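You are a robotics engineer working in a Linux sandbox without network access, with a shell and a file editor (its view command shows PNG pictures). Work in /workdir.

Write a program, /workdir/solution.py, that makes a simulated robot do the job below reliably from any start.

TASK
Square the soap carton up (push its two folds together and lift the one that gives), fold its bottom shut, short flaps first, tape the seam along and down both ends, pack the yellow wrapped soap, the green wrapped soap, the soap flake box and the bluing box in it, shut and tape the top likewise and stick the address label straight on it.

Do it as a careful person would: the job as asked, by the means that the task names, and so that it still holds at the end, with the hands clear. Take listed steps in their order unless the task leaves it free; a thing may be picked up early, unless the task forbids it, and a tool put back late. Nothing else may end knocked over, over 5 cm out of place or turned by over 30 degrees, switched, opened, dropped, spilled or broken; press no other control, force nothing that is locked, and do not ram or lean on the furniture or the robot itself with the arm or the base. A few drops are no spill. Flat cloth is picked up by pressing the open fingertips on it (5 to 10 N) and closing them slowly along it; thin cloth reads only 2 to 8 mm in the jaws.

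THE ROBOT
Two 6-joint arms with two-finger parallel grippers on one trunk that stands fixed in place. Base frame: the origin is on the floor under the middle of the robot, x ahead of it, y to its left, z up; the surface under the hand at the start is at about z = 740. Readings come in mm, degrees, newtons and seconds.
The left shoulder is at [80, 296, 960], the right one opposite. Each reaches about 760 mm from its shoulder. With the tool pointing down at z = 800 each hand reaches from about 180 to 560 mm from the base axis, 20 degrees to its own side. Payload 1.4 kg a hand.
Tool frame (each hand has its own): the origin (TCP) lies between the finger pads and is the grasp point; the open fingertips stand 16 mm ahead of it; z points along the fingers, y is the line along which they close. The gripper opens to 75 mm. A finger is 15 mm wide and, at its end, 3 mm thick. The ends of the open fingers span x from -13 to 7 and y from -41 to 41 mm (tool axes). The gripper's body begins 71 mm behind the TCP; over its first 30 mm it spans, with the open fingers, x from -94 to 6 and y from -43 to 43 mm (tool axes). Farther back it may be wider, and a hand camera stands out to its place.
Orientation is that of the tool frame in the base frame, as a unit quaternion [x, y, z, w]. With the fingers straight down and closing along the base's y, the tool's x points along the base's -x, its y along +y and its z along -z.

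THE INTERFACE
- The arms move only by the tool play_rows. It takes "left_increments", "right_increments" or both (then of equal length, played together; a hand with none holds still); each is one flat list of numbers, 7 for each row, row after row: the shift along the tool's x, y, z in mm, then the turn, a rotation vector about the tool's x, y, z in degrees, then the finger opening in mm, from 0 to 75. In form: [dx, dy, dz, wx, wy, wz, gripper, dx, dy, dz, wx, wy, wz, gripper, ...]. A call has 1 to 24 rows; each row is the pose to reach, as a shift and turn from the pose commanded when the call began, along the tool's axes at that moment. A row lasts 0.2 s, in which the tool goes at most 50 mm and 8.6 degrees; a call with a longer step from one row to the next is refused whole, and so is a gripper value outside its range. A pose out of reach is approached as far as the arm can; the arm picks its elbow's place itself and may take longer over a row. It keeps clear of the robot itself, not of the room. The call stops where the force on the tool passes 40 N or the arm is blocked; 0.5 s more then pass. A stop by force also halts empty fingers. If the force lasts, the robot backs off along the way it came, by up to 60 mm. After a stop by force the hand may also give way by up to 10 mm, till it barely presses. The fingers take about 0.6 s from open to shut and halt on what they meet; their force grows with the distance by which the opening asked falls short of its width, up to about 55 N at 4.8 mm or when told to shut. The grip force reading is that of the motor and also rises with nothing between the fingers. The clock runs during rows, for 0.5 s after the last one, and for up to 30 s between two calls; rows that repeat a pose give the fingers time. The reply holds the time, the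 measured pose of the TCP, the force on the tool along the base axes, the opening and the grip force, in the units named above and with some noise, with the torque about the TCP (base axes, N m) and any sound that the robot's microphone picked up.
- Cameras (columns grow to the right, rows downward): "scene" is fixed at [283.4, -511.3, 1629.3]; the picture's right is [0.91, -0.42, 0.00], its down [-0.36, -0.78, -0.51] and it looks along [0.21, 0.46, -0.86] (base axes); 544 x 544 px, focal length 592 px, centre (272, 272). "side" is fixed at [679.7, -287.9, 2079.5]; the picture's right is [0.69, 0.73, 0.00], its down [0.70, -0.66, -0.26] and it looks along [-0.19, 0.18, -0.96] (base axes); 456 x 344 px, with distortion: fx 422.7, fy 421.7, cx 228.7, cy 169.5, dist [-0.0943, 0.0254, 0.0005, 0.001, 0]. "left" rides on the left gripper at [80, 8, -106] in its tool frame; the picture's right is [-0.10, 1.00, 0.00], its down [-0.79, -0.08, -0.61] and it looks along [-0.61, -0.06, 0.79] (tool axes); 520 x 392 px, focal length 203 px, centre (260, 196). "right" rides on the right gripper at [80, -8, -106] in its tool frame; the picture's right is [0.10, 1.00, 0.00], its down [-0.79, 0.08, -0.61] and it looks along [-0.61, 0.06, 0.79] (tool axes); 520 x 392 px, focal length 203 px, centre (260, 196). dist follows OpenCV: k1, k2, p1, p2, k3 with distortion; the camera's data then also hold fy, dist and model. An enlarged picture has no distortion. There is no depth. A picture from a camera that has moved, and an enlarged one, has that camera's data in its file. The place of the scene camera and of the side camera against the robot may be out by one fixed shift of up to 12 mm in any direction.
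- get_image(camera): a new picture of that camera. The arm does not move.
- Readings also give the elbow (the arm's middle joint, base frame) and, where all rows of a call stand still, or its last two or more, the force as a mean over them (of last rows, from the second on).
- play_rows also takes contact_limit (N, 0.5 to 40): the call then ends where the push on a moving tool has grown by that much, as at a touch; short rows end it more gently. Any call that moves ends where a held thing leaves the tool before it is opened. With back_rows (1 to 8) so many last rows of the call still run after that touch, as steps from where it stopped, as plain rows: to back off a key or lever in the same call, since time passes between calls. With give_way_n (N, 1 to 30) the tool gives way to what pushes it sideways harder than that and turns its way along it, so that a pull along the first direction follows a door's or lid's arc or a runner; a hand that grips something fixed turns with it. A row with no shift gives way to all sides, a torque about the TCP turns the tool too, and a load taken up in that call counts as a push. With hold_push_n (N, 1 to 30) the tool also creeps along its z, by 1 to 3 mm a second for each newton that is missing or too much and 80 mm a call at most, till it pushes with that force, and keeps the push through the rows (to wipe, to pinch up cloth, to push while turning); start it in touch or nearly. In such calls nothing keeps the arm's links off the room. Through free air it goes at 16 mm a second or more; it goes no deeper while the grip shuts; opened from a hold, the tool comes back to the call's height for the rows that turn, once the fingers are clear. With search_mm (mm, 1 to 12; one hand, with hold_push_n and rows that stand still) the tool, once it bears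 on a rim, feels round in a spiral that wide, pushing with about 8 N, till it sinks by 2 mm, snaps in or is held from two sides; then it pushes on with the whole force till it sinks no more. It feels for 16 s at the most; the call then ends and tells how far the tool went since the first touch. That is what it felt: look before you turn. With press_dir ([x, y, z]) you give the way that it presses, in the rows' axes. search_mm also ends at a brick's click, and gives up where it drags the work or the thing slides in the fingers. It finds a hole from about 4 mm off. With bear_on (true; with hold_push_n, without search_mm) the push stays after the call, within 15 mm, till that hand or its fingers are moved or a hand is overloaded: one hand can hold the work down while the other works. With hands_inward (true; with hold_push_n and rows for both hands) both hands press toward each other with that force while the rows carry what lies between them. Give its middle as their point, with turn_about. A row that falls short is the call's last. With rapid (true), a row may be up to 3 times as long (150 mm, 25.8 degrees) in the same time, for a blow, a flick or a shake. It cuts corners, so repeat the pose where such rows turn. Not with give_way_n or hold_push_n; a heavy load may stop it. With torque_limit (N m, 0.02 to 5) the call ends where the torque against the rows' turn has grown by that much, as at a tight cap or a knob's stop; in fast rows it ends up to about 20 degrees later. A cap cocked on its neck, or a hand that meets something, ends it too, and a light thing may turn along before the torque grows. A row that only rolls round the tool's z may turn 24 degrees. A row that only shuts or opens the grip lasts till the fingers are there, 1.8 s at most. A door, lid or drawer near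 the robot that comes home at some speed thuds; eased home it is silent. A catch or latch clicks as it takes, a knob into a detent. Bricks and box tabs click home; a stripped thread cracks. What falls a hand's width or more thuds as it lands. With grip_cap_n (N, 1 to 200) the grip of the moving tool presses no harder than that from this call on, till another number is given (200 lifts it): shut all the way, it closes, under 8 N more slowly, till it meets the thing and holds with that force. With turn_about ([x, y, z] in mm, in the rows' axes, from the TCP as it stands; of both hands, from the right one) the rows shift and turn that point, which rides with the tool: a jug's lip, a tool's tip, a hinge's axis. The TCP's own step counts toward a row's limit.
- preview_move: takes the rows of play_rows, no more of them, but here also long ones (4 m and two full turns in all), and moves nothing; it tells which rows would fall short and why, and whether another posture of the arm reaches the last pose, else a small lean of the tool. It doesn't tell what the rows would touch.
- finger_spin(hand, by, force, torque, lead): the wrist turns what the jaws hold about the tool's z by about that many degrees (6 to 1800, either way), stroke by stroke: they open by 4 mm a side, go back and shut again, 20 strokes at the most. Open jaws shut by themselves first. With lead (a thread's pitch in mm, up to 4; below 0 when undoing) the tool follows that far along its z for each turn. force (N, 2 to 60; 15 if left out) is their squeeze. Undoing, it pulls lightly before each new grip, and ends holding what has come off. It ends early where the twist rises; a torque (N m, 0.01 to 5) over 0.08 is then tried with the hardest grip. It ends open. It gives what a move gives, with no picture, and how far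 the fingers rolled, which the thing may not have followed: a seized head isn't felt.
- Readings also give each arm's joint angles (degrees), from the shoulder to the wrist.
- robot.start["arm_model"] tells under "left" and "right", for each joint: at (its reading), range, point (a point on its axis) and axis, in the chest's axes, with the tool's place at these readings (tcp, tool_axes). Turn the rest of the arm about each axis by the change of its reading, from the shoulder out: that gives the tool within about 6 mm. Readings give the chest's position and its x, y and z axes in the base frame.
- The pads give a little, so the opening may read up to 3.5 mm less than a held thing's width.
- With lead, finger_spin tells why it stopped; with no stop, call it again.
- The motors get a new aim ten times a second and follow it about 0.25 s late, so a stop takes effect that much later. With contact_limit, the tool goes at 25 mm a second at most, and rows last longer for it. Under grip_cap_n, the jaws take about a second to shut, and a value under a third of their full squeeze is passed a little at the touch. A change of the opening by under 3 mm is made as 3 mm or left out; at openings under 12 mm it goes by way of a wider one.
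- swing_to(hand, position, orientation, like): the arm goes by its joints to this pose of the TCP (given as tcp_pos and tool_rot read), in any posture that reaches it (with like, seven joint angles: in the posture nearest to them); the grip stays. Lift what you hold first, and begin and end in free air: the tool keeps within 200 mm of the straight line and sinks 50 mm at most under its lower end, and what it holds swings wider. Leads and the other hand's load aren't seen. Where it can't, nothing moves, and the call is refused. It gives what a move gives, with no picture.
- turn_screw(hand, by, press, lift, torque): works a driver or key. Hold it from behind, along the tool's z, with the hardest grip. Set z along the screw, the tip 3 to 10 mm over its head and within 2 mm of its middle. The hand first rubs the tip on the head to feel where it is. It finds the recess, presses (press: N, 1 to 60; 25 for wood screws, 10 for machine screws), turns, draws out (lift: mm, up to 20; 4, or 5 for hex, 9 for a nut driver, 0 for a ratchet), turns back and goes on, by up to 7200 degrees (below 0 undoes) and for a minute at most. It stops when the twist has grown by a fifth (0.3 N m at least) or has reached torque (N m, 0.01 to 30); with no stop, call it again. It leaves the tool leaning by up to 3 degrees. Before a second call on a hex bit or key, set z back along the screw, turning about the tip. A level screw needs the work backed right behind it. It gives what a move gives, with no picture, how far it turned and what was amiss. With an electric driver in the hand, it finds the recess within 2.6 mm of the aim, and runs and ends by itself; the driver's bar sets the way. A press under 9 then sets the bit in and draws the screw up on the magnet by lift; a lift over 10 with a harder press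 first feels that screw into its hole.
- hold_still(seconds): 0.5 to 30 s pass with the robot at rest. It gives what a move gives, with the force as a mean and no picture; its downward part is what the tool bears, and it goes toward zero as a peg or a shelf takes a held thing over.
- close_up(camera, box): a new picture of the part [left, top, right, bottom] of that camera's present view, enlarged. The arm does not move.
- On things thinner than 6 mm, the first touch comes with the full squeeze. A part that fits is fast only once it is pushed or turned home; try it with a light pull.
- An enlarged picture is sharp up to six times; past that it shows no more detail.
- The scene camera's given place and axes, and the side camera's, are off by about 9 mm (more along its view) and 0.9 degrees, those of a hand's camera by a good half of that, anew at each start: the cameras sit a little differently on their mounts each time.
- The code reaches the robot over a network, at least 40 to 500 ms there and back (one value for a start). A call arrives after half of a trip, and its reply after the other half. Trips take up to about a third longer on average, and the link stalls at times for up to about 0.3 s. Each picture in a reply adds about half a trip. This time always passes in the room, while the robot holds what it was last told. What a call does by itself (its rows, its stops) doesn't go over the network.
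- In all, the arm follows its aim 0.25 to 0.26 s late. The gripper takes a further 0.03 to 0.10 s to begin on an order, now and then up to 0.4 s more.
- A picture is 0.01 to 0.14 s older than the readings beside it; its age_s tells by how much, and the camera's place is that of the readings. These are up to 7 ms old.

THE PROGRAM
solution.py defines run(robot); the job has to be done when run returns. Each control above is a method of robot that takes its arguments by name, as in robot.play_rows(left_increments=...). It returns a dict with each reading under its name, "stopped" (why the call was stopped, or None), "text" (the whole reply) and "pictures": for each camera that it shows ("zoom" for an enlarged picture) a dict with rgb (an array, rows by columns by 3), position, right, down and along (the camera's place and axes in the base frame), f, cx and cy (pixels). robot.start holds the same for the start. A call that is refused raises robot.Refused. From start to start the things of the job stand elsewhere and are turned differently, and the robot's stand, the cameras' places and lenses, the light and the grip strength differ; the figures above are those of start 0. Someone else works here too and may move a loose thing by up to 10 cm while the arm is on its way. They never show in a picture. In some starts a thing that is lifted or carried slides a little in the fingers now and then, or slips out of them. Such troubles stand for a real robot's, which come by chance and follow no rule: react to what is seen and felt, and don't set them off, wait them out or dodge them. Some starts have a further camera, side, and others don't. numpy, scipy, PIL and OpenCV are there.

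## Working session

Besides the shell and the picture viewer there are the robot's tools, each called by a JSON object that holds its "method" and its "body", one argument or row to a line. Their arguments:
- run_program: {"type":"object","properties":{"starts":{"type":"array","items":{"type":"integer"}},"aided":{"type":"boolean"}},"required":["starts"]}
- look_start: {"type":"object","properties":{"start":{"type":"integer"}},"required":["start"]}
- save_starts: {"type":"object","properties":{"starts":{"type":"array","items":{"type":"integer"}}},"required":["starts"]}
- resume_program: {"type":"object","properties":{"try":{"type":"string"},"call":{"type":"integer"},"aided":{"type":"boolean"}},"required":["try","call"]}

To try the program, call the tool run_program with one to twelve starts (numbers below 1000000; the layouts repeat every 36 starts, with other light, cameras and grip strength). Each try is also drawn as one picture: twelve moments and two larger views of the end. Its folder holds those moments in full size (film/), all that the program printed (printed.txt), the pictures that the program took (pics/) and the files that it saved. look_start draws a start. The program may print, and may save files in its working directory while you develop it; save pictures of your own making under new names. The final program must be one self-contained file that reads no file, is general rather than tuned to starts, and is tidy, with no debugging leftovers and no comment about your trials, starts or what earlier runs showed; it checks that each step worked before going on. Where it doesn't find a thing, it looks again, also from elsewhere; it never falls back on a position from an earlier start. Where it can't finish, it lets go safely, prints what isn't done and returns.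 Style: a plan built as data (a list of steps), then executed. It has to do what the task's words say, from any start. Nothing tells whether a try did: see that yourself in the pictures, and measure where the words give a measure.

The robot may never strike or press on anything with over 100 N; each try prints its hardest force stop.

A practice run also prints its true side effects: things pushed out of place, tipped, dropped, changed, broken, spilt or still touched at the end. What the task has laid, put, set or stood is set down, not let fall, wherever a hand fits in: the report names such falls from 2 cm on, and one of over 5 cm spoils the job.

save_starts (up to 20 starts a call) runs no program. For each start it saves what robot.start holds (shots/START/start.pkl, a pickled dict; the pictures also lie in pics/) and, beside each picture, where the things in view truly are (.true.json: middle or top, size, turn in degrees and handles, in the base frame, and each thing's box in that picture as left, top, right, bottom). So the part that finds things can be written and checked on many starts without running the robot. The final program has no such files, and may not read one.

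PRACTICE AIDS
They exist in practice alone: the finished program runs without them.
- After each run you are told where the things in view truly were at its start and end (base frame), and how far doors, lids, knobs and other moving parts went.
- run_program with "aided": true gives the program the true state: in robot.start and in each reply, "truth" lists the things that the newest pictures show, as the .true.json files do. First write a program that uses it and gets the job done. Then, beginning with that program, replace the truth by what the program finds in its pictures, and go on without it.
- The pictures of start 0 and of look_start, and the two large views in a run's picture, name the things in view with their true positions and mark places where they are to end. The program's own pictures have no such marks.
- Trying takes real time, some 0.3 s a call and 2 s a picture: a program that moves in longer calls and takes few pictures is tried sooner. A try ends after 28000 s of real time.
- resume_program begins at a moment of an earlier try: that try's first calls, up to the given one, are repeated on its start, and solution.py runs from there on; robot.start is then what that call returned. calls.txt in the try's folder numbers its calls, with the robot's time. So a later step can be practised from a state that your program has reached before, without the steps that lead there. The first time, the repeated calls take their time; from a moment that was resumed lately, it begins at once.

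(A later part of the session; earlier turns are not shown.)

```bash
cd /workdir && wc -l src/*.py && cat src/p_label.py src/y_run.py
```

```text
   175 src/a_base.py
    68 src/b_shape.py
   238 src/c_calib.py
   165 src/d_rig.py
   183 src/e_plan.py
    52 src/f_carton.py
    20 src/g_gun.py
   166 src/h_see.py
   215 src/i_things.py
   198 src/j_job.py
   291 src/k_goods.py
   217 src/l_square.py
   137 src/m_turn.py
   187 src/n_flaps.py
   233 src/o_tape.py
   109 src/p_label.py
    92 src/y_run.py
  2746 total

# ---------------------------------------------------------------- the label

LABEL_PLACE = Pose((-40, 5, LONG_HINGE + BOARD / 2), rz(-90))


def label_clamp(tilt):
    """The frame of the fingertips on the label's free end, in the label's frame; its x runs down between the pads."""
    return Pose((16 - LABEL[0] / 2, 0, 0), ry(tilt))


def label_grip(swing, side, flipped):
    """The left hand in the frame of its fingertips, swung aside in the plane of the pads."""
    axes = rz(-swing) @ tool_axes((1, 0, 0), (0, -1 if flipped else 1, 0))
    return Pose(vec(0, limited(side, 20), 0) - axes @ vec(0, 0, 16), axes)


def laying_label(job, grip, tilt, forth, up):
    return job.carton.pose @ LABEL_PLACE @ Pose((forth, 0, up)) @ label_clamp(tilt) @ grip


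def on_label(job, along, gap=0.0):
    """The closed right hand on the label as it lies on the carton."""
    box = job.carton.pose
    return touching(leaning(box, -25, -22, -60), (box @ LABEL_PLACE)((along, 0, 0)), UP, gap)


def label_plan(job):
    """The clamp and grip with which the hand keeps clear of the carton, at the feeder and in laying the label."""
    plans = []
    for flipped in (False, True):
        def stances(x):
            clamp, grip = label_clamp(25 + limited(x[2], 18)), label_grip(*x[:2], flipped)
            for back, up in ((55, 18), (25, 0), (0, 0), (50, 80)):
                pose = job.feeder @ Pose((-back, 0, up)) @ clamp @ grip
                yield Stance({"left": pose}, openings={"left": 22}, others=job.carton.blocks())
            for place in ((10, 8, 85), (10, 7, 38), (20, 3, 22), (30, 0, 6), (30, -75, 45)):
                yield Stance({"left": laying_label(job, grip, *place), "right": on_label(job, 42)}, job.carton.blocks())

        x, left = tune(stances, (0, 0, 0), (16, 9, 5), job.obstacles("feeder", "carton"), [(40, 10, 10), (-20, 10, 10)])
        plans.append((left + np.abs(x) @ (0.06, 0, 0.2) + 2 * flipped, label_clamp(25 + limited(x[2], 18)), label_grip(*x[:2], flipped)))
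        log('  label', flipped, x, round(left, 1))  # DEV
    return min(plans, key=lambda plan: plan[0])[1:]


def take_label(job):
    rig = job.rig
    for _ in range(3):
        expected, (clamp, grip) = job.feeder, label_plan(job)
        grasp = clamp @ grip
        job.travel({"left": expected @ Pose((-55, 0, 18)) @ grasp}, {"left": 22}, rest=2)
        pose = see_close(job, label_model(), expected, 180, "left")
        job.feeder = pose or search(job, find_label, "label")
        if pose and sum(pose.gap(expected)) < 18:
            break
    else:
        raise Trouble("the label does not stay in place")
    for back, step in ((25, 15), (0, 8)):
        pose = job.feeder @ Pose((-back, 0, 0)) @ grasp
        rig.go("left", pose, step=step, rest=1)
        rig.settle("left", pose)
    rig.set_grip("left", 0, rest=4, grip_cap_n=200)
    st(rig, 'label grip')  # DEV
    offset = job.feeder.inv()(rig.pose("left").p) - grasp.p
    rig.go("left", *[job.feeder @ Pose((-back, 0, up)) @ grasp for back, up in ((10, 10), (25, 25), (40, 45), (50, 80))], step=8)
    st(rig, 'label off')  # DEV
    if rig.opening("left") < 0.15:
        raise Trouble("the fingers missed the label")
    balls = np.array([(x, y, (-57 - x) / 3, 14) for x in (-20, 15, 48) for y in (-26, 0, 26)])
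    job.take_up("left", "label", label_clamp(25) @ grip.shifted(offset * (1, 1, 0)), balls)


def stick_label(job):
    """The left hand lays the label's far end on the carton, the right presses it on, and then all of it."""
    rig = job.rig
    if "left" not in job.holding:
        take_label(job)
    laying = functools.partial(laying_label, job, label_clamp(25).inv() @ job.holding["left"][1])
    finger = functools.partial(on_label, job)

    def press(along):
        rig.go("right", finger(along, 20), finger(along), pushing("right", finger(along), -6 * UP), step=13, rest=2)

    approach(job, lambda: ({"left": laying(10, 8, 85), "right": finger(110, 60)}, None), {"right": 0})
    rig.go("left", laying(10, 8, 62), step=12, rest=1)
    rig.settle("left", laying(10, 8, 62), within=1)
    lag = Pose(rig.aim["left"].p - rig.pose("left").p)
    rig.go("left", *[lag @ laying(*place) for place in ((10, 7, 38), (20, 3, 22), (30, 0, 6))], step=7, rest=1)
    press(42)
    rig.set_grip("left", 14, rest=2, may_stop=True)
    job.let_be("left", None)
    rig.go("left", laying(30, -15, 6), step=5)
    rig.go("left", laying(30, -40, 8), laying(30, -75, 45), step=15)
    for along in (14, -14, -43):
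        rig.go("right", rig.pose("right").shifted(10 * UP), step=14)
        press(along)
    rig.go("right", finger(-43, 30), finger(20, 80), step=20)


def check_label(job):
    stand_back(job)
    see_carton(job)
    goal = job.carton.pose @ LABEL_PLACE
    model = Model([Block(Pose(), LABEL)], 10)
    model.add_spots("white", 1.0, np.linspace(-50, 50, 8), (-33, 33), [0.2])
    pose, match = best_fit(job.rig.look_at(goal.p, 260), model, [goal], 140, 32, 30)
    log('label on carton', goal.inv()(pose.p), goal.gap(pose), match)  # DEV
    if match < THING_MATCH or goal.gap(pose)[1] > 8:
        raise Trouble("the label does not lie straight on the carton")

# ---------------------------------------------------------------- the plan

def closing(end):
    return [(f"fold the {end}'s short flaps", fold_short_flaps),
            (f"fold the {end}'s far long flap", fold_long_flap, "far"),
            (f"fold the {end}'s near long flap", fold_long_flap, "near"),
            (f"tape the {end}", tape)]


PLAN = [("find the things", survey),
        ("make room", make_room),
        ("draw the flat carton near", draw_near),
        ("bring the goods within reach", gather_goods),
        ("square the carton up", square_up),
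        ("turn it bottom up", turn_bottom_up),
        *closing("bottom"),
        ("turn it upright", turn_upright),
        *[(f"pack the {name}", pack, name) for name in GOODS],
        *closing("top"),
        ("put the tape gun back", return_gun),
        ("stick the label on", stick_label),
        ("check the label", check_label)]
TRIES = 4


def set_down(job, hand):
    """Puts away the gun or the good that a hand still holds; if that has slipped out, finds it again."""
    rig, name = job.rig, job.holding[hand][0]
    if rig.opening(hand) < (0.15 if name == "label" else 12):
        job.let_be(hand, job.gun if name == "gun" else job.goods.get(name))
        job.lost[name] = hand
    elif name == "gun":
        lay_gun(job, job.gun)
    elif name in GOODS:
        put(job, hand, job.goods[name], LIFT, 22)


def let_go(job):
    """After trouble: both hands let go of the carton, put away what they hold and draw back."""
    rig, way_out, job.keeping, job.pressing = job.rig, job.keeping, None, False
    for hand in HANDS:
        rig.go(hand, rig.pose(hand), may_stop=True)
        if hand not in job.holding and rig.opening(hand) > rig.grip[hand] + 1:
            rig.set_grip(hand, min(rig.opening(hand) + 22, 75), grip_cap_n=200, may_stop=True)
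    for hand in HANDS:
        near = job.carton and clearances(rig.balls(hand), job.obstacles()).min() < 15
        if hand == "right" and way_out:
            rig.go(hand, *way_out, step=15, may_stop=True)
        elif near and hand not in job.holding:
            rig.go(hand, rig.pose(hand).backed(60), step=20, may_stop=True)
    for hand in list(job.holding):
        set_down(job, hand)


def look_again(job):
    """After trouble: finds the carton as it now stands, and whatever has slipped from the fingers."""
    stand_back(job)
    see_carton(job, reach=32, swing=8, widely=True)
    while job.lost:
        name, hand = job.lost.popitem()
        if name in GOODS:
            job.goods[name] = hand == "right" and search_carton(job, name) or search_good(job, name)
        elif name == "gun":
            job.gun = search(job, find_gun, "tape gun")


def attempt(what, step, *arguments):
    try:
        step(*arguments)
    except (Trouble, arguments[0].rig.robot.Refused) as trouble:
        print(f"{what}: {trouble}")
        dev_trouble(arguments[0], what, trouble)  # DEV
        return False
    return True


def run(robot):
    job = Job(robot)
    job, first = dev_start(job)  # DEV
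    for number, (what, step, *arguments) in enumerate(PLAN):
        if not dev_step(job, number, first, what): continue  # DEV
        for _ in range(TRIES):
            if attempt(what, step, job, *arguments):
                break
            if attempt("let go", let_go, job) and job.carton:
                attempt("look again", look_again, job)
        else:
            print("Not done:", "; ".join(later[0] for later in PLAN[number:]))
            return
        dev_done(job, number, what)  # DEV
    print("The carton is packed, taped and labelled.")
```

```bash
cd /workdir && cat src/m_turn.py src/j_job.py
```

```text
# ---------------------------------------------------------------- turning the carton between two fingertips

def pinch_pose(axis, hand, x, gap=0.0):
    """Closed fingertips on a short wall, where the y of axis meets it."""
    slant, swing, roll = x
    normal, along = -SIDE[hand] * axis.R[:, 1], axis.R @ vec(sin(swing), 0, -cos(swing))
    axes = tool_axes(along * sin(slant) - normal * cos(slant), np.cross(axis.R[:, 1], along)) @ rz(-SIDE[hand] * roll)
    return touching(axes, axis.p + normal * (HALF_LENGTH + BOARD / 2), normal, gap)


def pinching(axis, hand, x, squeeze):
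    return pushing(hand, pinch_pose(axis, hand, x), squeeze * SIDE[hand] * axis.R[:, 1] + 0.6 * UP)


def pinch_evenly(rig, axis, leans, squeeze):
    """Pinches with the two fingertips right across from each other, or else the open carton would be sheared.
    Gives the shift of each hand's command that this took."""
    shifts = dict.fromkeys(HANDS, np.zeros(3))

    def poses(gap):
        return {h: pinch_pose(axis, h, leans[h], gap).shifted(shifts[h]) for h in HANDS}

    def misses():
        return {h: (rig.pose(h)(TIP) - pinch_pose(axis, h, leans[h])(TIP)) @ axis.R * (1, 0, 1) @ axis.R.T for h in HANDS}

    rig.both([poses(5)], step=12, rest=2)
    for attempt in range(4):
        shifts = {h: shifts[h] - (0.8 if attempt else 1) * miss for h, miss in misses().items()}
        rig.both([poses(8), poses(-3)] + [{h: pinching(axis, h, leans[h], squeeze).shifted(shifts[h]) for h in HANDS}], step=8, rest=1)
        log('  misses', *[miss @ axis.R for miss in misses().values()])  # DEV
        if math.dist(*misses().values()) < (0.42 + 0.2 * attempt) * squeeze:
            return shifts
    raise Trouble("the fingertips do not meet the carton evenly")


def carry(job, stages_of, result):
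    """Pinches the carton and takes the pinch through stages (lists of axes), pausing after each for it to swing;
    then checks that it stands as the result should."""
    rig, squeeze = job.rig, 6.4 if result.lower == SHUT else 4.8

    def plan():
        stages, leans = stages_of(job.carton.pose), {}
        axes = [axis for stage in stages for axis in stage]
        keys = [(axes[0], 25), (axes[-1], 25), (axes[0], 0)] + [(stage[-1], 0) for stage in stages]
        for hand in HANDS:
            def stances(x):
                at_walls = [Stance({hand: pinch_pose(axis, hand, x, gap)}, [Block(axis, (330, 247, 330))]) for axis, gap in keys]
                return at_walls + [Stance({hand: pinching(axis, hand, x, 0.8 * squeeze)}, commanded=True) for axis, _ in keys[2:]]

            leans[hand], left = tune(stances, (52, 40, -18), (8, 25, 4), job.obstacles("carton"))
            log('  pinch', hand, leans[hand], round(left, 1))  # DEV
        return {h: pinch_pose(axes[0], h, leans[h], 25) for h in HANDS}, leans

    def apart(axis, gap, back=0.0):
        return {h: pinch_pose(axis, h, leans[h], gap).backed(back) for h in HANDS}

    leans = approach(job, plan, dict.fromkeys(HANDS, 0))
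    stages = stages_of(job.carton.pose)
    job.mishaps = [job.carton]
    shifts = pinch_evenly(rig, stages[0][0], leans, squeeze)
    dev_note(job, 'pinched')  # DEV
    job.mishaps += [Carton(lying(job.work, wall), wall, result.upper, result.lower) for wall in (88, 65)]
    job.carton = result
    for stage in stages:
        rig.both([{h: pinching(axis, h, leans[h], squeeze).shifted(shifts[h] / 2) for h in HANDS} for axis in stage], step=9, spin=3, rest=3)
        dev_note(job, 'carry')  # DEV
    rig.both([apart(stages[-1][-1], 25)], step=12, rest=1)
    rig.both([apart(stages[-1][-1], 25, 60)], step=30)
    stand_back(job)
    see_carton(job, reach=48, swing=14)
    if job.carton.lies() or job.carton.lower != result.lower:
        raise Trouble("the carton has slipped from the fingers")


def level_frame(box):
    """The frame on the table under the carton's middle, with its y along the carton's."""
    return Pose((*box.p[:2], TABLE), rz(heading(box.R[:, 1]) - 90))


def ahead(frame, *places):
    return [frame @ Pose((x, 0, z)) for x, z in places]


def at_work(job, lower):
    """The carton as it is to stand in the work place, on open or on shut flaps."""
    return Carton(standing(*job.work.p[:2], heading(job.work.R[:, 0]), lower == SHUT), lower=lower)


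def stand_up(job):
    """Lifted near its nearer end, the lying carton swings to hang by that end, and is set down so."""
    result = at_work(job, job.carton.lower)

    def stages(box):
        swing = ahead(level_frame(box), (-36, box.p[2] - TABLE - 5), (-24, 142), (4, 184), (34, 210))
        height = result.pose.p[2] - TABLE + 36
        over, *down = ahead(job.work, (12, 210), (12, height + 9), (-5, height - 3))
        return [swing, [swing[-1].towards(over, k) for k in np.linspace(0, 1, 6)], down]

    carry(job, stages, result)


def turn_bottom_up(job):
    if job.carton.lies():
        if abs(job.carton.wall - 90) > 9:
            square_up(job)
        stand_up(job)
    bring_to_work(job)


def turn_upright(job):
    """Lifted low and off its middle, the carton swings most of the way over, and is laid on its bottom."""
    def stages(box):
        start = ahead(level_frame(box), (-19, box.p[2] - TABLE - 35), (-19, box.p[2] - TABLE - 15))
        return [start + ahead(job.work, (-5, 145), (0, 180)), ahead(job.work, (-45, 178), (-55, 160)),
                ahead(job.work, (-50, 137), (-15, 132), (12, 114), (32, 87), (19, 87))]

    if job.carton.lies():
        stand_up(job)
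    elif job.carton.lower == OPEN:
        carry(job, stages, at_work(job, SHUT))
    bring_to_work(job)


def bring_to_work(job):
    """Lifts the standing carton to the work place if it is off."""
    def stages(box):
        height = box.p[2] - TABLE + 28
        start, goal = level_frame(box) @ Pose((0, 0, height)), job.work @ Pose((0, 0, height))
        return [[start] + [start.towards(goal, k).shifted(12 * UP) for k in np.linspace(0, 1, 5)] + [goal]]

    for attempt in range(3):
        far, turned = level_frame(job.carton.pose).gap(job.work)
        if far < 26 + 8 * attempt and turned < 4.5 + attempt:
            return
        carry(job, stages, Carton(at_work(job, job.carton.lower).pose, job.carton.wall, job.carton.upper, job.carton.lower))
    raise Trouble("the carton does not come to stand in its place")

# ---------------------------------------------------------------- what is known, and looking again

SURVEY = {"left": [(12, 5, 104, 66, 90, 10), (12, 8, 100, 62, 112, -55), (40, -2, 108, 62, 116, -80),
                   (20, 22, 80, 48, 80, -75), (8, 8, 116, 42, 56, 40), (20, 18, 86, 76, 72, 85)],
          "right": [(6, 5, 104, 66, 90, 5), (-12, 8, 100, 62, 112, -62), (14, -2, 108, 62, 118, -100),
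                    (20, 22, 80, 48, 80, -75), (8, 8, 116, 42, 56, 40), (20, 18, 86, 76, 72, 85)]}
REST = {"left": forward("left", (-5, 2, 98, 72, 90, 0)), "right": forward("right", (-18, 2, 98, 72, 90, 0))}
GUN_BLOCKS = [span(Pose(), (-297, -160), (18, 42), (-29, 18)), span(Pose(), (-165, -52), (-5, 112), (-29, 29)),
              span(Pose(), (-60, 12), (-12, 35), (-29, 27))]
LOOKOUT = {"left": (345, 65, 1085, 100), "right": (255, -355, 952, 0)}
THING_MATCH, CARTON_MATCH, CLEAR_MATCH = 0.4, 0.16, 0.215


class Job:
    """The robot, and all that is known of the table and the things on it."""

    def __init__(self, robot):
        self.rig = Rig(robot)
        self.table = self.carton = self.gun = self.gun_home = self.feeder = None
        self.goods, self.packed, self.clutter, self.mishaps = {}, {}, [], []
        self.square_at = self.route = self.work = self.zone = self.keeping = None
        self.holding, self.pressing, self.lost = {}, False, {}

    def things(self):
        """Blocks for each of the loose things on the table."""
        things = {name: [block] for name, block in self.goods.items()}
        if self.gun:
            things["gun"] = [block.moved(self.gun) for block in GUN_BLOCKS]
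        if self.feeder:
            things["feeder"] = [FEEDER.moved(self.feeder), Block(self.feeder, LABEL)]
        if self.carton:
            things["carton"] = self.carton.blocks()
        carried = [name for name, _ in self.holding.values()]
        return {name: blocks for name, blocks in things.items() if name not in carried}

    def other_goods(self, name):
        return [good for other, good in {**self.goods, **self.packed}.items() if other != name and other not in self.lost]

    def take_up(self, hand, name, grasp, balls):
        self.holding[hand], self.rig.held[hand] = (name, grasp), placed(grasp.inv(), balls)

    def let_be(self, hand, place):
        name, self.rig.held[hand] = self.holding.pop(hand)[0], NOTHING
        if name in GOODS:
            self.goods[name] = place
        if name == "gun":
            self.gun = place

    def obstacles(self, *without):
        return self.clutter + [b for name, blocks in self.things().items() if name not in without for b in blocks]

    def travel(self, goals, grips=None, **options):
        """Takes hands to their goals; an idle hand that would be in the way goes to rest."""
        for hand, goal in list(goals.items()):
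            idle = OTHER[hand] not in goals and not (self.keeping or self.pressing)
            wanted = np.vstack([hand_balls(hand, p, 75, inverse(hand, p)) for p in (goal, goal.backed(-80))])
            if idle and balls_apart(wanted, self.rig.balls(OTHER[hand])).min() < 60:
                goals = {**goals, OTHER[hand]: REST[OTHER[hand]]}
        travel(self.rig, goals, self.obstacles(), grips, **options)


def look_round(job, postures=range(6)):
    """Views of the whole table from several postures of both arms."""
    views = []
    for k in postures:
        job.travel({h: forward(h, SURVEY[h][k]) for h in HANDS}, dict.fromkeys(HANDS, 75), rest=2)
        views += [job.rig.look(camera) for camera in (CAMERAS if k == 1 else HANDS)]
    return views


def sure(found, least, what):
    pose, match = found
    if match < least:
        raise Trouble(f"the {what} is not to be seen")
    return pose


def survey(job):
    """Calibrates arms and cameras by views of the table, and finds all things in them."""
    rig = job.rig
    views = look_round(job)
    calibration = calibrate(views, rig.nominal_mounts)
    log('calibrated', calibration['good'], calibration['miss'])  # DEV
    if min(calibration["good"][h] for h in HANDS) < 150:
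        raise Trouble("the cameras show too little of the table")
    rig.adopt(calibration)
    dump('survey.pkl', dict(views=[plain(v) for v in views], start=list(DEV.truth.values())))  # DEV
    middle = level_grid(np.arange(330, 640, 10.0), np.arange(-450, 250, 10.0), TABLE)
    for camera in CAMERAS:
        tints = [chroma(v.sample(v.rgb, middle))[v.sees(middle)] for v in views if v.camera == camera]
        rig.casts[camera] = np.median(np.vstack(tints), axis=0) - WOOD
    for view in views:
        view.cast = rig.casts[view.camera]
    table = job.table = Table(views)
    for name in sorted(GOODS):
        job.goods[name] = sure(find_good(views, table, name, job.other_goods(name)), THING_MATCH, name)
    job.feeder = sure(find_label(views, table), THING_MATCH, "label")
    job.gun = job.gun_home = sure(find_gun(views, table), THING_MATCH - 0.1, "tape gun")
    job.carton = Carton(sure(find_flat(views, table), CARTON_MATCH, "carton"), 2.0)
    job.clutter = table.clutter(views, [b for blocks in job.things().values() for b in blocks])
    dev_survey(job, views)  # DEV


def stand_back(job, hands=HANDS):
    """Takes hands to where they look down on the carton and leave the scene camera's view of it free."""
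    def pose(x):
        return Pose(x[:3], tool_axes(vec(*job.carton.pose.p[:2], TABLE + 50) - x[:3], (-1, 0, -1)) @ rz(x[3]))

    job.travel({h: pose(tune(lambda x: [Stance({h: pose(x)}, openings={h: 75})], LOOKOUT[h], (25, 25, 20, 20), job.obstacles())[0])
                for h in hands}, rest=2)


def see_carton(job, *flaps, reach=16, swing=5, widely=False):
    """Measures where the carton is and how the named upper flaps stand; gives how far it was off (mm).
    job.mishaps lists the other ways in which it may have come to lie."""
    before, screens = job.carton, job.obstacles("carton")[len(job.clutter):]

    def fitted(guess, far, turned):
        sight = Sight(views, guess.pose.p, 250 + far, screens)
        seen = Carton(sight.fit(guess.model(), guess.pose, far, turned), guess.wall, guess.upper, guess.lower)
        loose_walls = seen.upper == seen.lower == OPEN and (job.mishaps or seen.wall > 10)
        if loose_walls:
            seen = fit_walls(sight, seen)
        for flap in flaps:
            seen.upper[flap] = flap_angle(sight, seen, flap)
        if flaps or loose_walls:
            seen.pose = sight.fit(seen.model(), seen.pose, 6, 1)
        return seen, sight.match(seen.model(), seen.pose)

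    for last_look in (bool(job.keeping or job.holding or job.pressing), True):
        views = job.rig.look_at(before.pose.p, 460 + 2 * reach)
        seen, match = fitted(before, reach, swing)
        if match < CLEAR_MATCH + 0.04 * bool(job.mishaps):
            log('   weak %.2f' % match)  # DEV
            searches = [(before, 112, 36)] + [(guess, 72, 20) for guess in job.mishaps]
            if widely and match < CARTON_MATCH:
                views = [job.rig.look(camera) for camera in CAMERAS]
                searches += [(guess, 200, 60) for guess in (before, *job.mishaps)]
            other, fit = max((fitted(*search) for search in searches), key=lambda option: option[1])
            if fit > max(match + 0.03, CLEAR_MATCH - 0.02):
                seen, match = other, fit
        dev_carton(job, views, seen, match, flaps)  # DEV
        if match > (CLEAR_MATCH if job.mishaps and not last_look else CARTON_MATCH - 0.04 * (last_look and not job.mishaps)):
            job.carton, job.mishaps = seen, []
            return np.dot(before.pose.gap(seen.pose), (1, 2.5))
        if last_look:
            raise Trouble("the carton is not to be seen as it should stand")
        stand_back(job)


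def fit_walls(sight, carton):
    """The open carton with the angle between its walls measured."""
    for step, count, reach, swing in ((3.0, 6, 24, 2.3), (1.5, 2, 4.5, 0.6)):
        options = [carton.sheared(wall) for wall in np.clip(carton.wall + step * np.arange(-count, count + 1), 2, 135)]
        models = [option.model() for option in options]
        for option, model in zip(options, models):
            option.pose = sight.best_near(model, option.pose, reach, swing, step)[0]
        carton = options[np.argmax([sight.match(m, o.pose, max(1.2, 0.7 * step)) for o, m in zip(options, models)])]
    return carton


def flap_angle(sight, carton, flap):
    def score(angle, blur):
        return sight.scores(carton.flap_model(flap, angle), carton.pose, np.zeros((1, 3)), blur)[0]

    angles = np.arange(-15, 121 if flap in HANDS else 58, 3.0)
    rough = max(angles, key=lambda a: score(a, 2.1) * (1.5 if abs(a - carton.upper[flap]) < 13 else 1))
    return max(rough + np.arange(-2, 3.0), key=lambda a: score(a, 1.2))


def approach(job, plan, grips, *flaps):
    """Takes hands to the start that plan() gives with its moves, again if the carton has moved meanwhile."""
    for _ in range(3):
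        start, moves = plan()
        job.travel(start, grips, rest=1)
        if see_carton(job, *flaps) < 11:
            if any(job.rig.aim[h].gap(start[h])[0] > 10 for h in start):
                job.travel(start, grips, rest=1)
            return moves
    raise Trouble("the carton does not stay in place")


def see_close(job, model, guess, size, hand):
    """The pose of a thing that is about at guess, from a close look; None if it is not there."""
    views = job.rig.look_at(guess.p, size + 120, ("scene", hand))
    pose, match = best_fit(views, model, [guess], size, 16, 16, job.carton.blocks())
    dev_thing(job, views, model, guess, pose, match)  # DEV
    return pose if match > THING_MATCH else None


def search(job, find, what):
    """Looks for a thing all over the table: from where the hands are, then from elsewhere."""
    found, match = find([job.rig.look(camera) for camera in CAMERAS], job.table)
    log('   searched', what, match)  # DEV
    if match > THING_MATCH + 0.1:
        return found
    return sure(find(look_round(job, (1, 3, 5)), job.table), THING_MATCH - 0.1, what)
```

```bash
cd /workdir && cat src/k_goods.py && cat dev/ed.py && W=170 dev/lg 073 120 "--- 12 " | head -50
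```

```text
# ---------------------------------------------------------------- moving and packing the goods

EASY, FEASIBLE, LIFT = 6.0, 13.0, 62.0
SLOTS, FLOOR = dict(zip(GOODS, (34, -34, 34, -34))), 1.5 * BOARD - LONG_HINGE


def good_grasp(size, along, pitch=0.0):
    return Pose((limited(along, size[0] / 2 - 12), 0, 23 - size[2] / 2), ry(pitch) @ rx(180))


def both_ways(good):
    return [Block(good.pose @ Pose(R=rz(a)), good.size) for a in (0, 180)]


def tipped(good, lean):
    """The pose of one of the goods as it is tipped onto a long edge."""
    return (good.pose @ Pose(R=rx(lean))).shifted(good.size[1] / 2 * abs(sin(lean)) * UP)


def grasp_stances(hand, good, grasp, lean=0.0):
    """At one of the goods and just clear of it."""
    core, pose = Block(good.pose, good.size - (0, 20, 0)), tipped(good, lean) @ grasp
    return [Stance({hand: p}, [core], {hand: round(good.size[1] + 22)}) for p in (pose, pose.backed(80), pose.shifted(LIFT * UP))]


def slot_of(job, name):
    """Where it is to lie in the carton: two side by side and two on these, clear of the left flap's swing."""
    size, box = job.goods[name].size, job.carton.pose
    place = vec(SLOTS[name], -22, FLOOR + size[2] / 2)
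    for below in [good for other, good in job.packed.items() if SLOTS[other] == SLOTS[name]]:
        place[2] += below.size[2]
    return Block(box @ Pose(place, rz(90)), size)


def over_flaps(good):
    """How far above its place it clears the open flaps."""
    return TABLE + 2 * LONG_HINGE + FLAP + 20 - (good.pose.p[2] - good.size[2] / 2)


def slot_stances(job, name, grasp, lean):
    slot = slot_of(job, name)
    walls, pose = carton_blocks(job.carton.pose, job.carton.upper, solid=False), tipped(slot, lean) @ grasp
    return [Stance({"right": pose.shifted(share * over_flaps(slot) * UP)}, walls, {"right": round(slot.size[1] + 8)})
            for share in (0, 0.3, 1)]


def awkwardness(hand, good, obstacles):
    """The strain of taking it in one of the plainest ways."""
    return min(worst(grasp_stances(hand, way, good_grasp(good.size, 12, pitch)), obstacles)
               for way in both_ways(good) for pitch in (6, 22))


class PickPlan:
    """How a hand takes one of the goods: which way round, where, and leaning how far there and in the carton."""

    def __init__(self, job, name, hand, to_pack=False, carton=None):
        plans = []
        for good in both_ways(job.goods[name]):
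            def stances(x):
                grasp = good_grasp(good.size, *x[:2])
                for stance in grasp_stances(hand, good, grasp, limited(x[2], 22)):
                    stance.others = (carton or job.carton).blocks()
                    yield stance
                if to_pack:
                    yield from slot_stances(job, name, grasp, x[3])

            usual = (8 + 4 * to_pack, 4 * to_pack, 0, -SLOTS[name] / 5)
            x, left = tune(stances, usual, (6, 14, 4, 5), job.obstacles(name, "carton"))
            plans.append((left + np.abs(x[1:3]) @ (0.06, 0.25), good, x))
        self.strain, self.good, x = min(plans, key=lambda plan: plan[0])
        self.grasp, self.lean, self.packing_lean = good_grasp(self.good.size, *x[:2]), limited(x[2], 22), x[3]
        log('   plan', name[:6], hand, x, round(self.strain, 1))  # DEV


def search_good(job, name):
    return search(job, functools.partial(find_good, name=name, others=job.other_goods(name)), name)


def search_carton(job, name):
    """The block of one of the goods if it lies in the open carton."""
    box, slot = job.carton.pose, slot_of(job, name)
    job.travel({"right": (slot.pose @ good_grasp(slot.size, 12, 4)).shifted(over_flaps(slot) * UP)}, {"right": 60}, rest=1)
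    levels = [box @ Pose((0, -10, FLOOR + height), rz(90)) for height in (0, 38)[:1 + bool(job.packed)]]
    good, match = fit_good(job.rig.look_at(box.p, 320), name, levels, 72, job.other_goods(name), job.carton.blocks())
    log('   in carton', name, match, good and box.inv()(good.pose.p))  # DEV
    return good if match > THING_MATCH else None


def still_there(job, name, hand):
    """Measures anew where one of the goods lies, and tells whether that is about where it was thought to."""
    good = job.goods[name]
    pose = see_close(job, good_model(GOODS[name][0], good.size), good.pose, 110, hand)
    job.goods[name] = Block(pose, good.size) if pose else search_good(job, name)
    return pose and sum(pose.gap(good.pose)) < 18


def pick(job, name, hand, to_pack=False):
    rig = job.rig
    for _ in range(4):
        plan = PickPlan(job, name, hand, to_pack)
        good = job.goods[name] = plan.good
        grasp = plan.grasp
        if plan.strain > FEASIBLE + 5:
            raise Trouble(f"no way to take hold of the {name}")
        job.travel({hand: (tipped(good, plan.lean) @ grasp).backed(80)}, {hand: round(good.size[1] + 22)}, rest=2)
        if still_there(job, name, hand):
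            break
    else:
        raise Trouble(f"the {name} does not stay in place")
    pose = tipped(job.goods[name], plan.lean)
    close_in(rig, hand, pose @ grasp, 40)
    rig.set_grip(hand, 0, rest=6, grip_cap_n=25)
    if rig.opening(hand) < 20:
        raise Trouble(f"the fingers missed the {name}")
    length, width, height = good.size
    balls = np.array([(x, 0, 0, max(width, height) / 2 + 2) for x in np.linspace(-1, 1, 4) * (length / 2 - 16)])
    job.take_up(hand, name, Pose(pose.inv()(rig.pose(hand).p) * (1, 0, 1), grasp.R), balls)
    rig.go(hand, rig.aim[hand].shifted(LIFT * UP), step=18)
    if not -6 < rig.opening(hand) - width < 5:
        raise Trouble(f"the {name} sits askew in the fingers")
    return plan


def close_in(rig, hand, pose, distance):
    """Brings the fingers exactly to a pose, along their own direction from this far back."""
    rig.go(hand, pose.backed(distance), step=25, rest=1)
    rig.settle(hand, pose.backed(distance))
    lag = rig.aim[hand].p - rig.pose(hand).p
    rig.go(hand, pose.shifted(lag * (1, 1, 0)), step=14, rest=1)
    rig.settle(hand, pose, tries=2)


def put(job, hand, place, height, wide, lean=0.0):
    """Sets down what the hand holds, from this high above its place, and withdraws the same way."""
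    rig, (name, grasp) = job.rig, job.holding[hand]
    pose, near = tipped(place, lean) @ grasp, min(height, 48)
    job.travel({hand: pose.shifted(height * UP)}, step=36, rest=1)
    rig.go(hand, pose.shifted(near * UP), step=25, rest=1)
    rig.settle(hand, pose.shifted(near * UP), tries=2)
    lag = rig.aim[hand].p - rig.pose(hand).p
    rig.go(hand, pose.shifted(lag * (1, 1, 0) - 2 * UP), step=12, rest=2)
    st(rig, 'put')  # DEV
    if rig.pose(hand).p[2] > pose.p[2] + 34:
        rig.go(hand, pose.shifted(height * UP), step=25)
        raise Trouble(f"something is in the way of the {name}")
    rig.set_grip(hand, min(round(rig.opening(hand) + wide), 75), rest=3, grip_cap_n=200, may_stop=True)
    job.let_be(hand, place)
    rig.go(hand, rig.aim[hand].shifted(50 * UP), step=15)
    rig.go(hand, pose.shifted(max(height, 75) * UP), step=30, rest=1)


def coming_obstacles(job, name):
    """All that is in the way of one of the goods now, or will be once the carton stands."""
    return job.obstacles(name) + (at_work(job, SHUT).blocks() if job.carton.lies() else [])


def slide_plan(job, name):
    """A hand, its pose on top of one of the goods and a free, straight shift after which the left hand
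    can take that more easily; None if there is no such shift."""
    good, obstacles = job.goods[name], job.obstacles(name)
    later, room = coming_obstacles(job, name), min(clearances(good.dots(), obstacles).min() - 1, 9)
    options, best = [], (awkwardness("left", good, later) - 1.5, None)
    for way in (vec(cos(a), sin(a), 0) for a in range(0, 360, 15)):
        ends = []
        for distance in range(15, 181, 15):
            moved = good.moved(Pose(distance * way))
            if clearances(moved.dots(), obstacles).min() < room or not job.table.holds(moved.corners(), 10).all():
                break
            ends.append((awkwardness("left", moved, later) + distance / 50, distance * way))
        options += sorted(ends, key=lambda end: end[0])[:1]
    for (cost, shift), hand in itertools.product(sorted(options, key=lambda option: option[0])[:8], HANDS):
        outward, across = heading(good.pose.p - arm_base(hand)), good.pose.R[:, 1]
        spot = good.pose.p + good.size[2] / 2 * UP - 6 * (unit(shift) @ across) * across

        def press(x):
            return touching(rz(outward + x[0]) @ rx(x[1]) @ ry(limited(x[2], 28)) @ DOWN, spot, UP)

        def stances(x):
            return [Stance({hand: press(x).shifted(share * shift + gap * UP)}, [good.moved(Pose(share * shift))])
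                    for share, gap in ((0, 0), (0, 35), (0.5, 0), (1, 0), (1, 35))]

        if cost < best[0]:
            x, left = tune(stances, (0, 0, -15), (40, 14, 14), obstacles, [(75, -55, -15), (-75, 55, -15)])
            if left < FEASIBLE and cost + left / 2 < best[0]:
                best = cost + left / 2, (hand, press(x), shift)
                log('   slide', name[:6], hand, shift, x, round(cost, 1), round(left, 1))  # DEV
    return best[1]


def slide(rig, hand, press, shift):
    """Presses with the very tip, which grips, and draws it along until it is there or slips off; gives how far it came."""
    rig.go(hand, press.shifted(14 * UP), step=15, rest=1)
    rig.settle(hand, press.shifted(14 * UP), within=3, tries=2)
    rig.go(hand, press, pushing(hand, press, -4.5 * UP), step=8, rest=1)
    st(rig, 'on top')  # DEV
    for share in np.linspace(0, 1, 2 + int(np.linalg.norm(shift) / 24))[1:]:
        rig.go(hand, pushing(hand, press.shifted(share * shift), 2 * unit(shift) - 4.5 * UP), step=10, rest=2 * int(share))
        if rig.pose(hand)(TIP)[2] < press(TIP)[2] - 14:
            break
    st(rig, 'slid')  # DEV
    at = press.shifted((rig.pose(hand)(TIP) - press(TIP)) * (1, 1, 0))
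    rig.go(hand, at, at.shifted(45 * UP), step=12, rest=2)
    return at.p - press.p


def loosen(job, name):
    """Slides one of the goods under a fingertip until it is easy to take; gives the strain that is left."""
    for attempt in range(6):
        strained = PickPlan(job, name, "left").strain
        plan = strained > EASY and attempt < 5 and slide_plan(job, name)
        if not plan:
            return strained
        (hand, press, shift), before = plan, job.goods[name]
        job.travel({hand: press.shifted(35 * UP)}, {hand: 0}, rest=3)
        if still_there(job, name, hand):
            shift = slide(job.rig, hand, press.shifted(job.goods[name].pose.p - before.pose.p), shift)
            job.goods[name] = job.goods[name].moved(Pose(shift))
            still_there(job, name, hand)


def hand_over_spot(job):
    return vec(max(job.table.near + 62, 310), job.work.p[1] + 255, TABLE)


def free_spot(job, name, grasp, for_right):
    """The free place on the table nearest to the hand-over spot where the left hand can set the good down:
    one from which the right hand can pack it, or else one outside the working zone. None if there is none."""
    size, obstacles = job.goods[name].size, coming_obstacles(job, name)
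    grid = job.table.grid(TABLE + size[2] / 2, 25, 15.0).reshape(-1, 3)
    grid = grid[np.argsort(np.linalg.norm(grid - hand_over_spot(job), axis=1))[:200 if for_right else 1500]]
    for margin, bearable in ((28, EASY), (16, EASY), (10, FEASIBLE)):
        zone = [] if for_right else job.zone if margin > 20 else job.zone[:-1]
        blocks, best = obstacles + [Block(b.pose, b.size + 24 - 2 * margin) for b in zone], (bearable, None)
        for place in grid[clearances(np.column_stack([grid, np.full(len(grid), size[1] / 2)]), blocks) > margin][:400]:
            for good in (Block(Pose(place, rz(yaw)), size) for yaw in range(0, 360, 20)):
                if job.rig.room("left", good.pose @ grasp) < 3:
                    continue
                if clearances(good.dots(), blocks).min() < margin or not job.table.holds(good.corners(), 8).all():
                    continue
                strained = worst(grasp_stances("left", good, grasp), obstacles)
                if for_right and strained < best[0]:
                    strained = max(strained, awkwardness("right", good, obstacles))
                best = min(best, (strained, good), key=lambda option: option[0])
            if best[0] < 2:
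                break
        if best[1]:
            return best[1]


def shift_good(job, name, for_right):
    loosen(job, name)
    if not free_spot(job, name, PickPlan(job, name, "left").grasp, for_right):
        raise Trouble(f"no free place for the {name}")
    pick(job, name, "left")
    put(job, "left", free_spot(job, name, job.holding["left"][1], for_right) or job.goods[name], LIFT, 22)


def hand_over(job, name):
    """The left hand brings it within the right hand's reach, and first clears a place for that if need be."""
    others = sorted(set(job.goods) - {name}, key=lambda other: -math.dist(job.goods[other].pose.p, hand_over_spot(job)))
    loosen(job, name)
    while others and not free_spot(job, name, PickPlan(job, name, "left").grasp, True):
        shift_good(job, others.pop(), False)
    shift_good(job, name, True)


def in_carton(job, name):
    return (np.abs(job.carton.pose.inv()(job.goods[name].pose.p)[:2]) < (HALF_WIDTH, HALF_LENGTH)).all()


def lies_packed(job, name):
    """Whether it lies in the carton already: about in its place, or where the hand cannot mend that."""
    good, slot = job.goods[name].pose, slot_of(job, name).pose
    in_place = math.dist(good.p, slot.p) < 16 and abs(good.R[:, 0] @ slot.R[:, 0]) > cos(12)
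    return in_carton(job, name) and (in_place or PickPlan(job, name, "right", True).strain > FEASIBLE + 5)


def pack(job, name):
    """The right hand lays it in the carton."""
    if not lies_packed(job, name):
        if not in_carton(job, name) and PickPlan(job, name, "right", True).strain > EASY:
            hand_over(job, name)
        see_carton(job)
        lean = pick(job, name, "right", True).packing_lean
        slot = slot_of(job, name)
        put(job, "right", slot, over_flaps(slot), 9, lean)
        if not see_close(job, good_model(GOODS[name][0], slot.size), slot.pose, 110, "right"):
            job.lost[name] = "right"
            raise Trouble(f"the {name} is not to be seen in its place")
    job.packed[name] = job.goods.pop(name)
def sub(p, a, b, n=1):
    s=open(p).read(); assert s.count(a)>=1, (p,a); open(p,'w').write(s.replace(a,b) if n==0 else s.replace(a,b,n))
def between(p, a, b, new):
    s=open(p).read(); i=s.index(a); j=s.index(b,i+1) if b else len(s); open(p,'w').write(s[:i]+new+s[j:])
A,B,C,D,E,F,G,H,I,J,K,L,M,N,O,P,Y=['/workdir/src/%s.py'%n for n in 'a_base b_shape c_calib d_rig e_plan f_carton g_gun h_see i_things j_job k_goods l_square m_turn n_flaps o_tape p_label y_run'.split()]
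--- 12 pack the green wrapped soap
 v0691_thing m=0.95 sl [338.5 165.2 759 ] moved 1 0.0 wrapped soap err [-0.6 0.4 0 ] 0.3 tilt 0
 put l t=712 p [319.7 82.7 762.4] err [-6.2 3.4 0.9] [0.3 1 -0.2] F [-2.5 1.3 7.6] op 43.8 room 23
 put r t=712 p [453.9 -177.3 971.9] err [0.4 -1.3 -1.6] [-0.3 -0 0.2] F [1.7 0.4 -0.8] op 52.8 room 19
STOP ['stops so far: 1, the hardest at 40 N', 'stopped in row 1 (left hand): the force on the tool passed its limit at 40 N (the readings are from after the stop); the co
 v0715_carton m=0.31 slr [420.2 -187.5 792.2] 37.6 moved 0 0.0 err [-0.1 -1.7 0.2] 0.6 TRUE [420.3 -185.8 792 ] yaw 37.0 top [0 0 100] walls 89.5 {'bt': 1, 'fb': 91, 'lb'
 v0725_thing m=0.76 sr [315.2 79.8 759 ] moved 3 1.1 wrapped soap err [0 0.6 0 ] -0.5 tilt 0
 put l t=750 p [329.8 325.4 997.8] err [0 1.8 1.5] [0.5 0.1 0.4] F [1 -0.5 -1.3] op 65.8 room 16
 put r t=750 p [416.6 -235.8 768.3] err [-2.8 0.5 -3.2] [0.1 0.3 -0.1] F [-2.4 -1.2 3.9] op 43.8 room 45
 v0754_thing m=0.87 sr [406.7 -228.7 766 ] moved 3 0.0 wrapped soap err [-0.1 -3.1 0 ] 1.2 tilt 3
DONE 12 pack the green wrapped soap call 419 t=756.1 real 1283 cpu 202
--- 13 pack the soap flake box
 v0763_thing m=0.80 sl [513.2 226 759 ] moved 2 0.7 soap flake box err [-0.5 2.8 0 ] -0.2 tilt 0
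 put l t=786 p [324.3 82.8 760.6] err [-1.9 1.2 2.5] [0 0.1 -0.2] F [0 -0.5 5.4] op 50.8 room 23
 put r t=786 p [414.3 -234.3 966.5] err [-0.9 1.3 -7 ] [-0.1 0.7 -0.2] F [-0.6 -1 -0.6] op 52.8 room 4
 v0789_carton m=0.26 slr [421.8 -186 792.2] 37.9 moved 2 0.3 err [0.4 -0.7 0.2] 0.4 TRUE [421.3 -185.3 792 ] yaw 37.5 top [0 0 100] walls 89.5 {'bb': 90, 'bt': 1, 'ft': -
 v0796_thing m=0.62 sr [318.2 79 759 ] moved 2 0.7 soap flake box err [-0 0.7 0 ] 0.3 tilt 0
 put l t=820 p [330.3 324.2 996.7] err [0.6 0.6 0.4] [0.3 0.1 -0.1] F [0.6 -0.3 -1.2] op 72.8 room 16
 put r t=820 p [453.4 -173.6 806.9] err [-5.9 -0.6 -4.7] [-0.4 1.4 -0.2] F [-0.1 -0.1 5.9] op 51.1 room 49
 v0824_thing m=0.81 sr [462.1 -184 804 ] moved 2 0.7 soap flake box err [-0.7 -0.7 0 ] 0.8 tilt 3
DONE 13 pack the soap flake box call 464 t=826.5 real 1360 cpu 211
--- 14 pack the bluing box
 v0833_thing m=0.89 sl [462.8 91.8 756 ] moved 4 0.0 bluing box err [-0.2 0.9 0 ] -0.3 tilt 0
 put l t=849 p [321.2 81.5 764.5] err [-2 0.7 3.9] [0.2 0.3 -0.3] F [-0.8 0 5.2] op 45.8 room 25
 put r t=849 p [454.6 -175.5 968.2] err [-0.1 -1.3 -7.4] [-0.3 0.7 -0.6] F [-0.4 0.7 -1.4] op 59.8 room 22
 v0853_carton m=0.30 slr [421 -186.8 792.2] 37.6 moved 1 0.3 err [-0.6 -1.5 0.2] 0.1 TRUE [421.6 -185.3 792 ] yaw 37.5 top [0 0 100] walls 89.5 {'bt': 1, 'fb': 90, 'ft': 
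 v0862_thing m=0.72 sr [318.2 80.5 756 ] moved 3 1.0 bluing box err [2 2.3 0 ] -0.4 tilt 0
 put l t=885 p [329.8 323.3 997.1] err [0.1 -0.3 0.8] [-0.1 -0.1 0.1] F [0.4 0.6 -0.3] op 67.9 room 16
 put r t=885 p [417.6 -234.7 806 ] err [-1.1 0.4 -3.6] [-0 0.3 -0.3] F [0 0.5 4 ] op 45.8 room 38
 v0889_thing m=0.91 sr [403.7 -224.2 801 ] moved 4 1.1 bluing box err [0 -2.5 1 ] 1.3 tilt 3
DONE 14 pack the bluing box call 506 t=891.4 real 1432 cpu 219
--- 15 fold the top's short flaps
 crease left [0 25 0 0 15 0 5.4 -0.8 0.2 -37.3] 0.4
 keep [-14.4 -11.5 -90.3 -12 -26.5 -72.6 -6.6] 1.2
 v0895_carton m=0.31 slr [420.2 -186.8 792.2] 37.9 moved 1 0.3 err [-1.3 -1.5 0.2] 0.4 TRUE [421.6 -185.3 792 ] yaw 37.5 top [0 0 100] walls 89.5 {'bb': 90, 'ft': -1, 'lb
 131 l t=902 p [325.1 -122.1 818.6] err [17.1 -22.1 13 ] [-5.5 -3.9 0.8] F [-3.8 5.3 1.5] op 74.9 room 17
 131 r t=902 p [494.5 -297.9 899 ] err [0.3 0.1 -13 ] [0 0.8 -0.3] F [4.5 -2.1 0.2] op 0.0 room 12
 131 TRUE [423.9 -187.7 792 ] yaw 37.5 top [0 0 100] walls 89.5 {'bb': 90, 'fb': 90, 'lb': 97, 'lt': 127, 'rt': 1}
 keep48 l t=906 p [322.4 -121.3 820.8] err [1 -1.5 1.8] [-0.3 -0.1 0.5] F [-1.7 2 -0.3] op 7.3 room 20
 keep48 r t=906 p [475.2 -272 879.8] err [23.7 -18.8 -3.6] [-3.3 -6.6 -1.4] F [4.9 -5.4 4.5] op 0.0 room 10
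 keep48 TRUE [426.7 -191.6 792 ] yaw 38.3 top [0 0 100] walls 89.5 {'ft': -1, 'lb': 97, 'lt': 172, 'rb': 90, 'rt': 55}
 keep98 l t=910 p [322.4 -121.3 820.9] err [1 -1.5 1.9] [-0.3 -0.1 0.5] F [-0.9 1 -0.2] op 7.3 room 20
 keep98 r t=910 p [463.3 -255.2 849.6] err [9.4 -4.7 13.1] [0.5 -2.7 -1.5] F [-3.8 -1 5.4] op 0.0 room 18
 keep98 TRUE [426.7 -191.6 792.2] yaw 38.3 top [0 0 100] walls 89.5 {'ft': -1, 'lb': 97, 'lt': 172, 'rb': 90, 'rt': 99}
 kept at 9.7 -6.8
 kept at 4.9 -6.5
 kept at 4.4 -6.4
 kept l t=915 p [324.9 -124.5 821.1] err [3.6 -4.8 2.1] [-1 -0.7 0.5] F [-0.2 0.9 0.4] op 7.3 room 20
 kept r t=915 p [470.7 -268.7 848.5] err [-14.7 26.6 22.2] [5.7 4.3 -0.7] F [-6.6 5.4 5.5] op 0.0 room 8
 kept TRUE [429.1 -195.8 792.8] yaw 37.5 top [0 0 100] walls 89.5 {'ft': -1, 'lb': 97, 'lt': 172, 'rb': 90, 'rt': 100}
```

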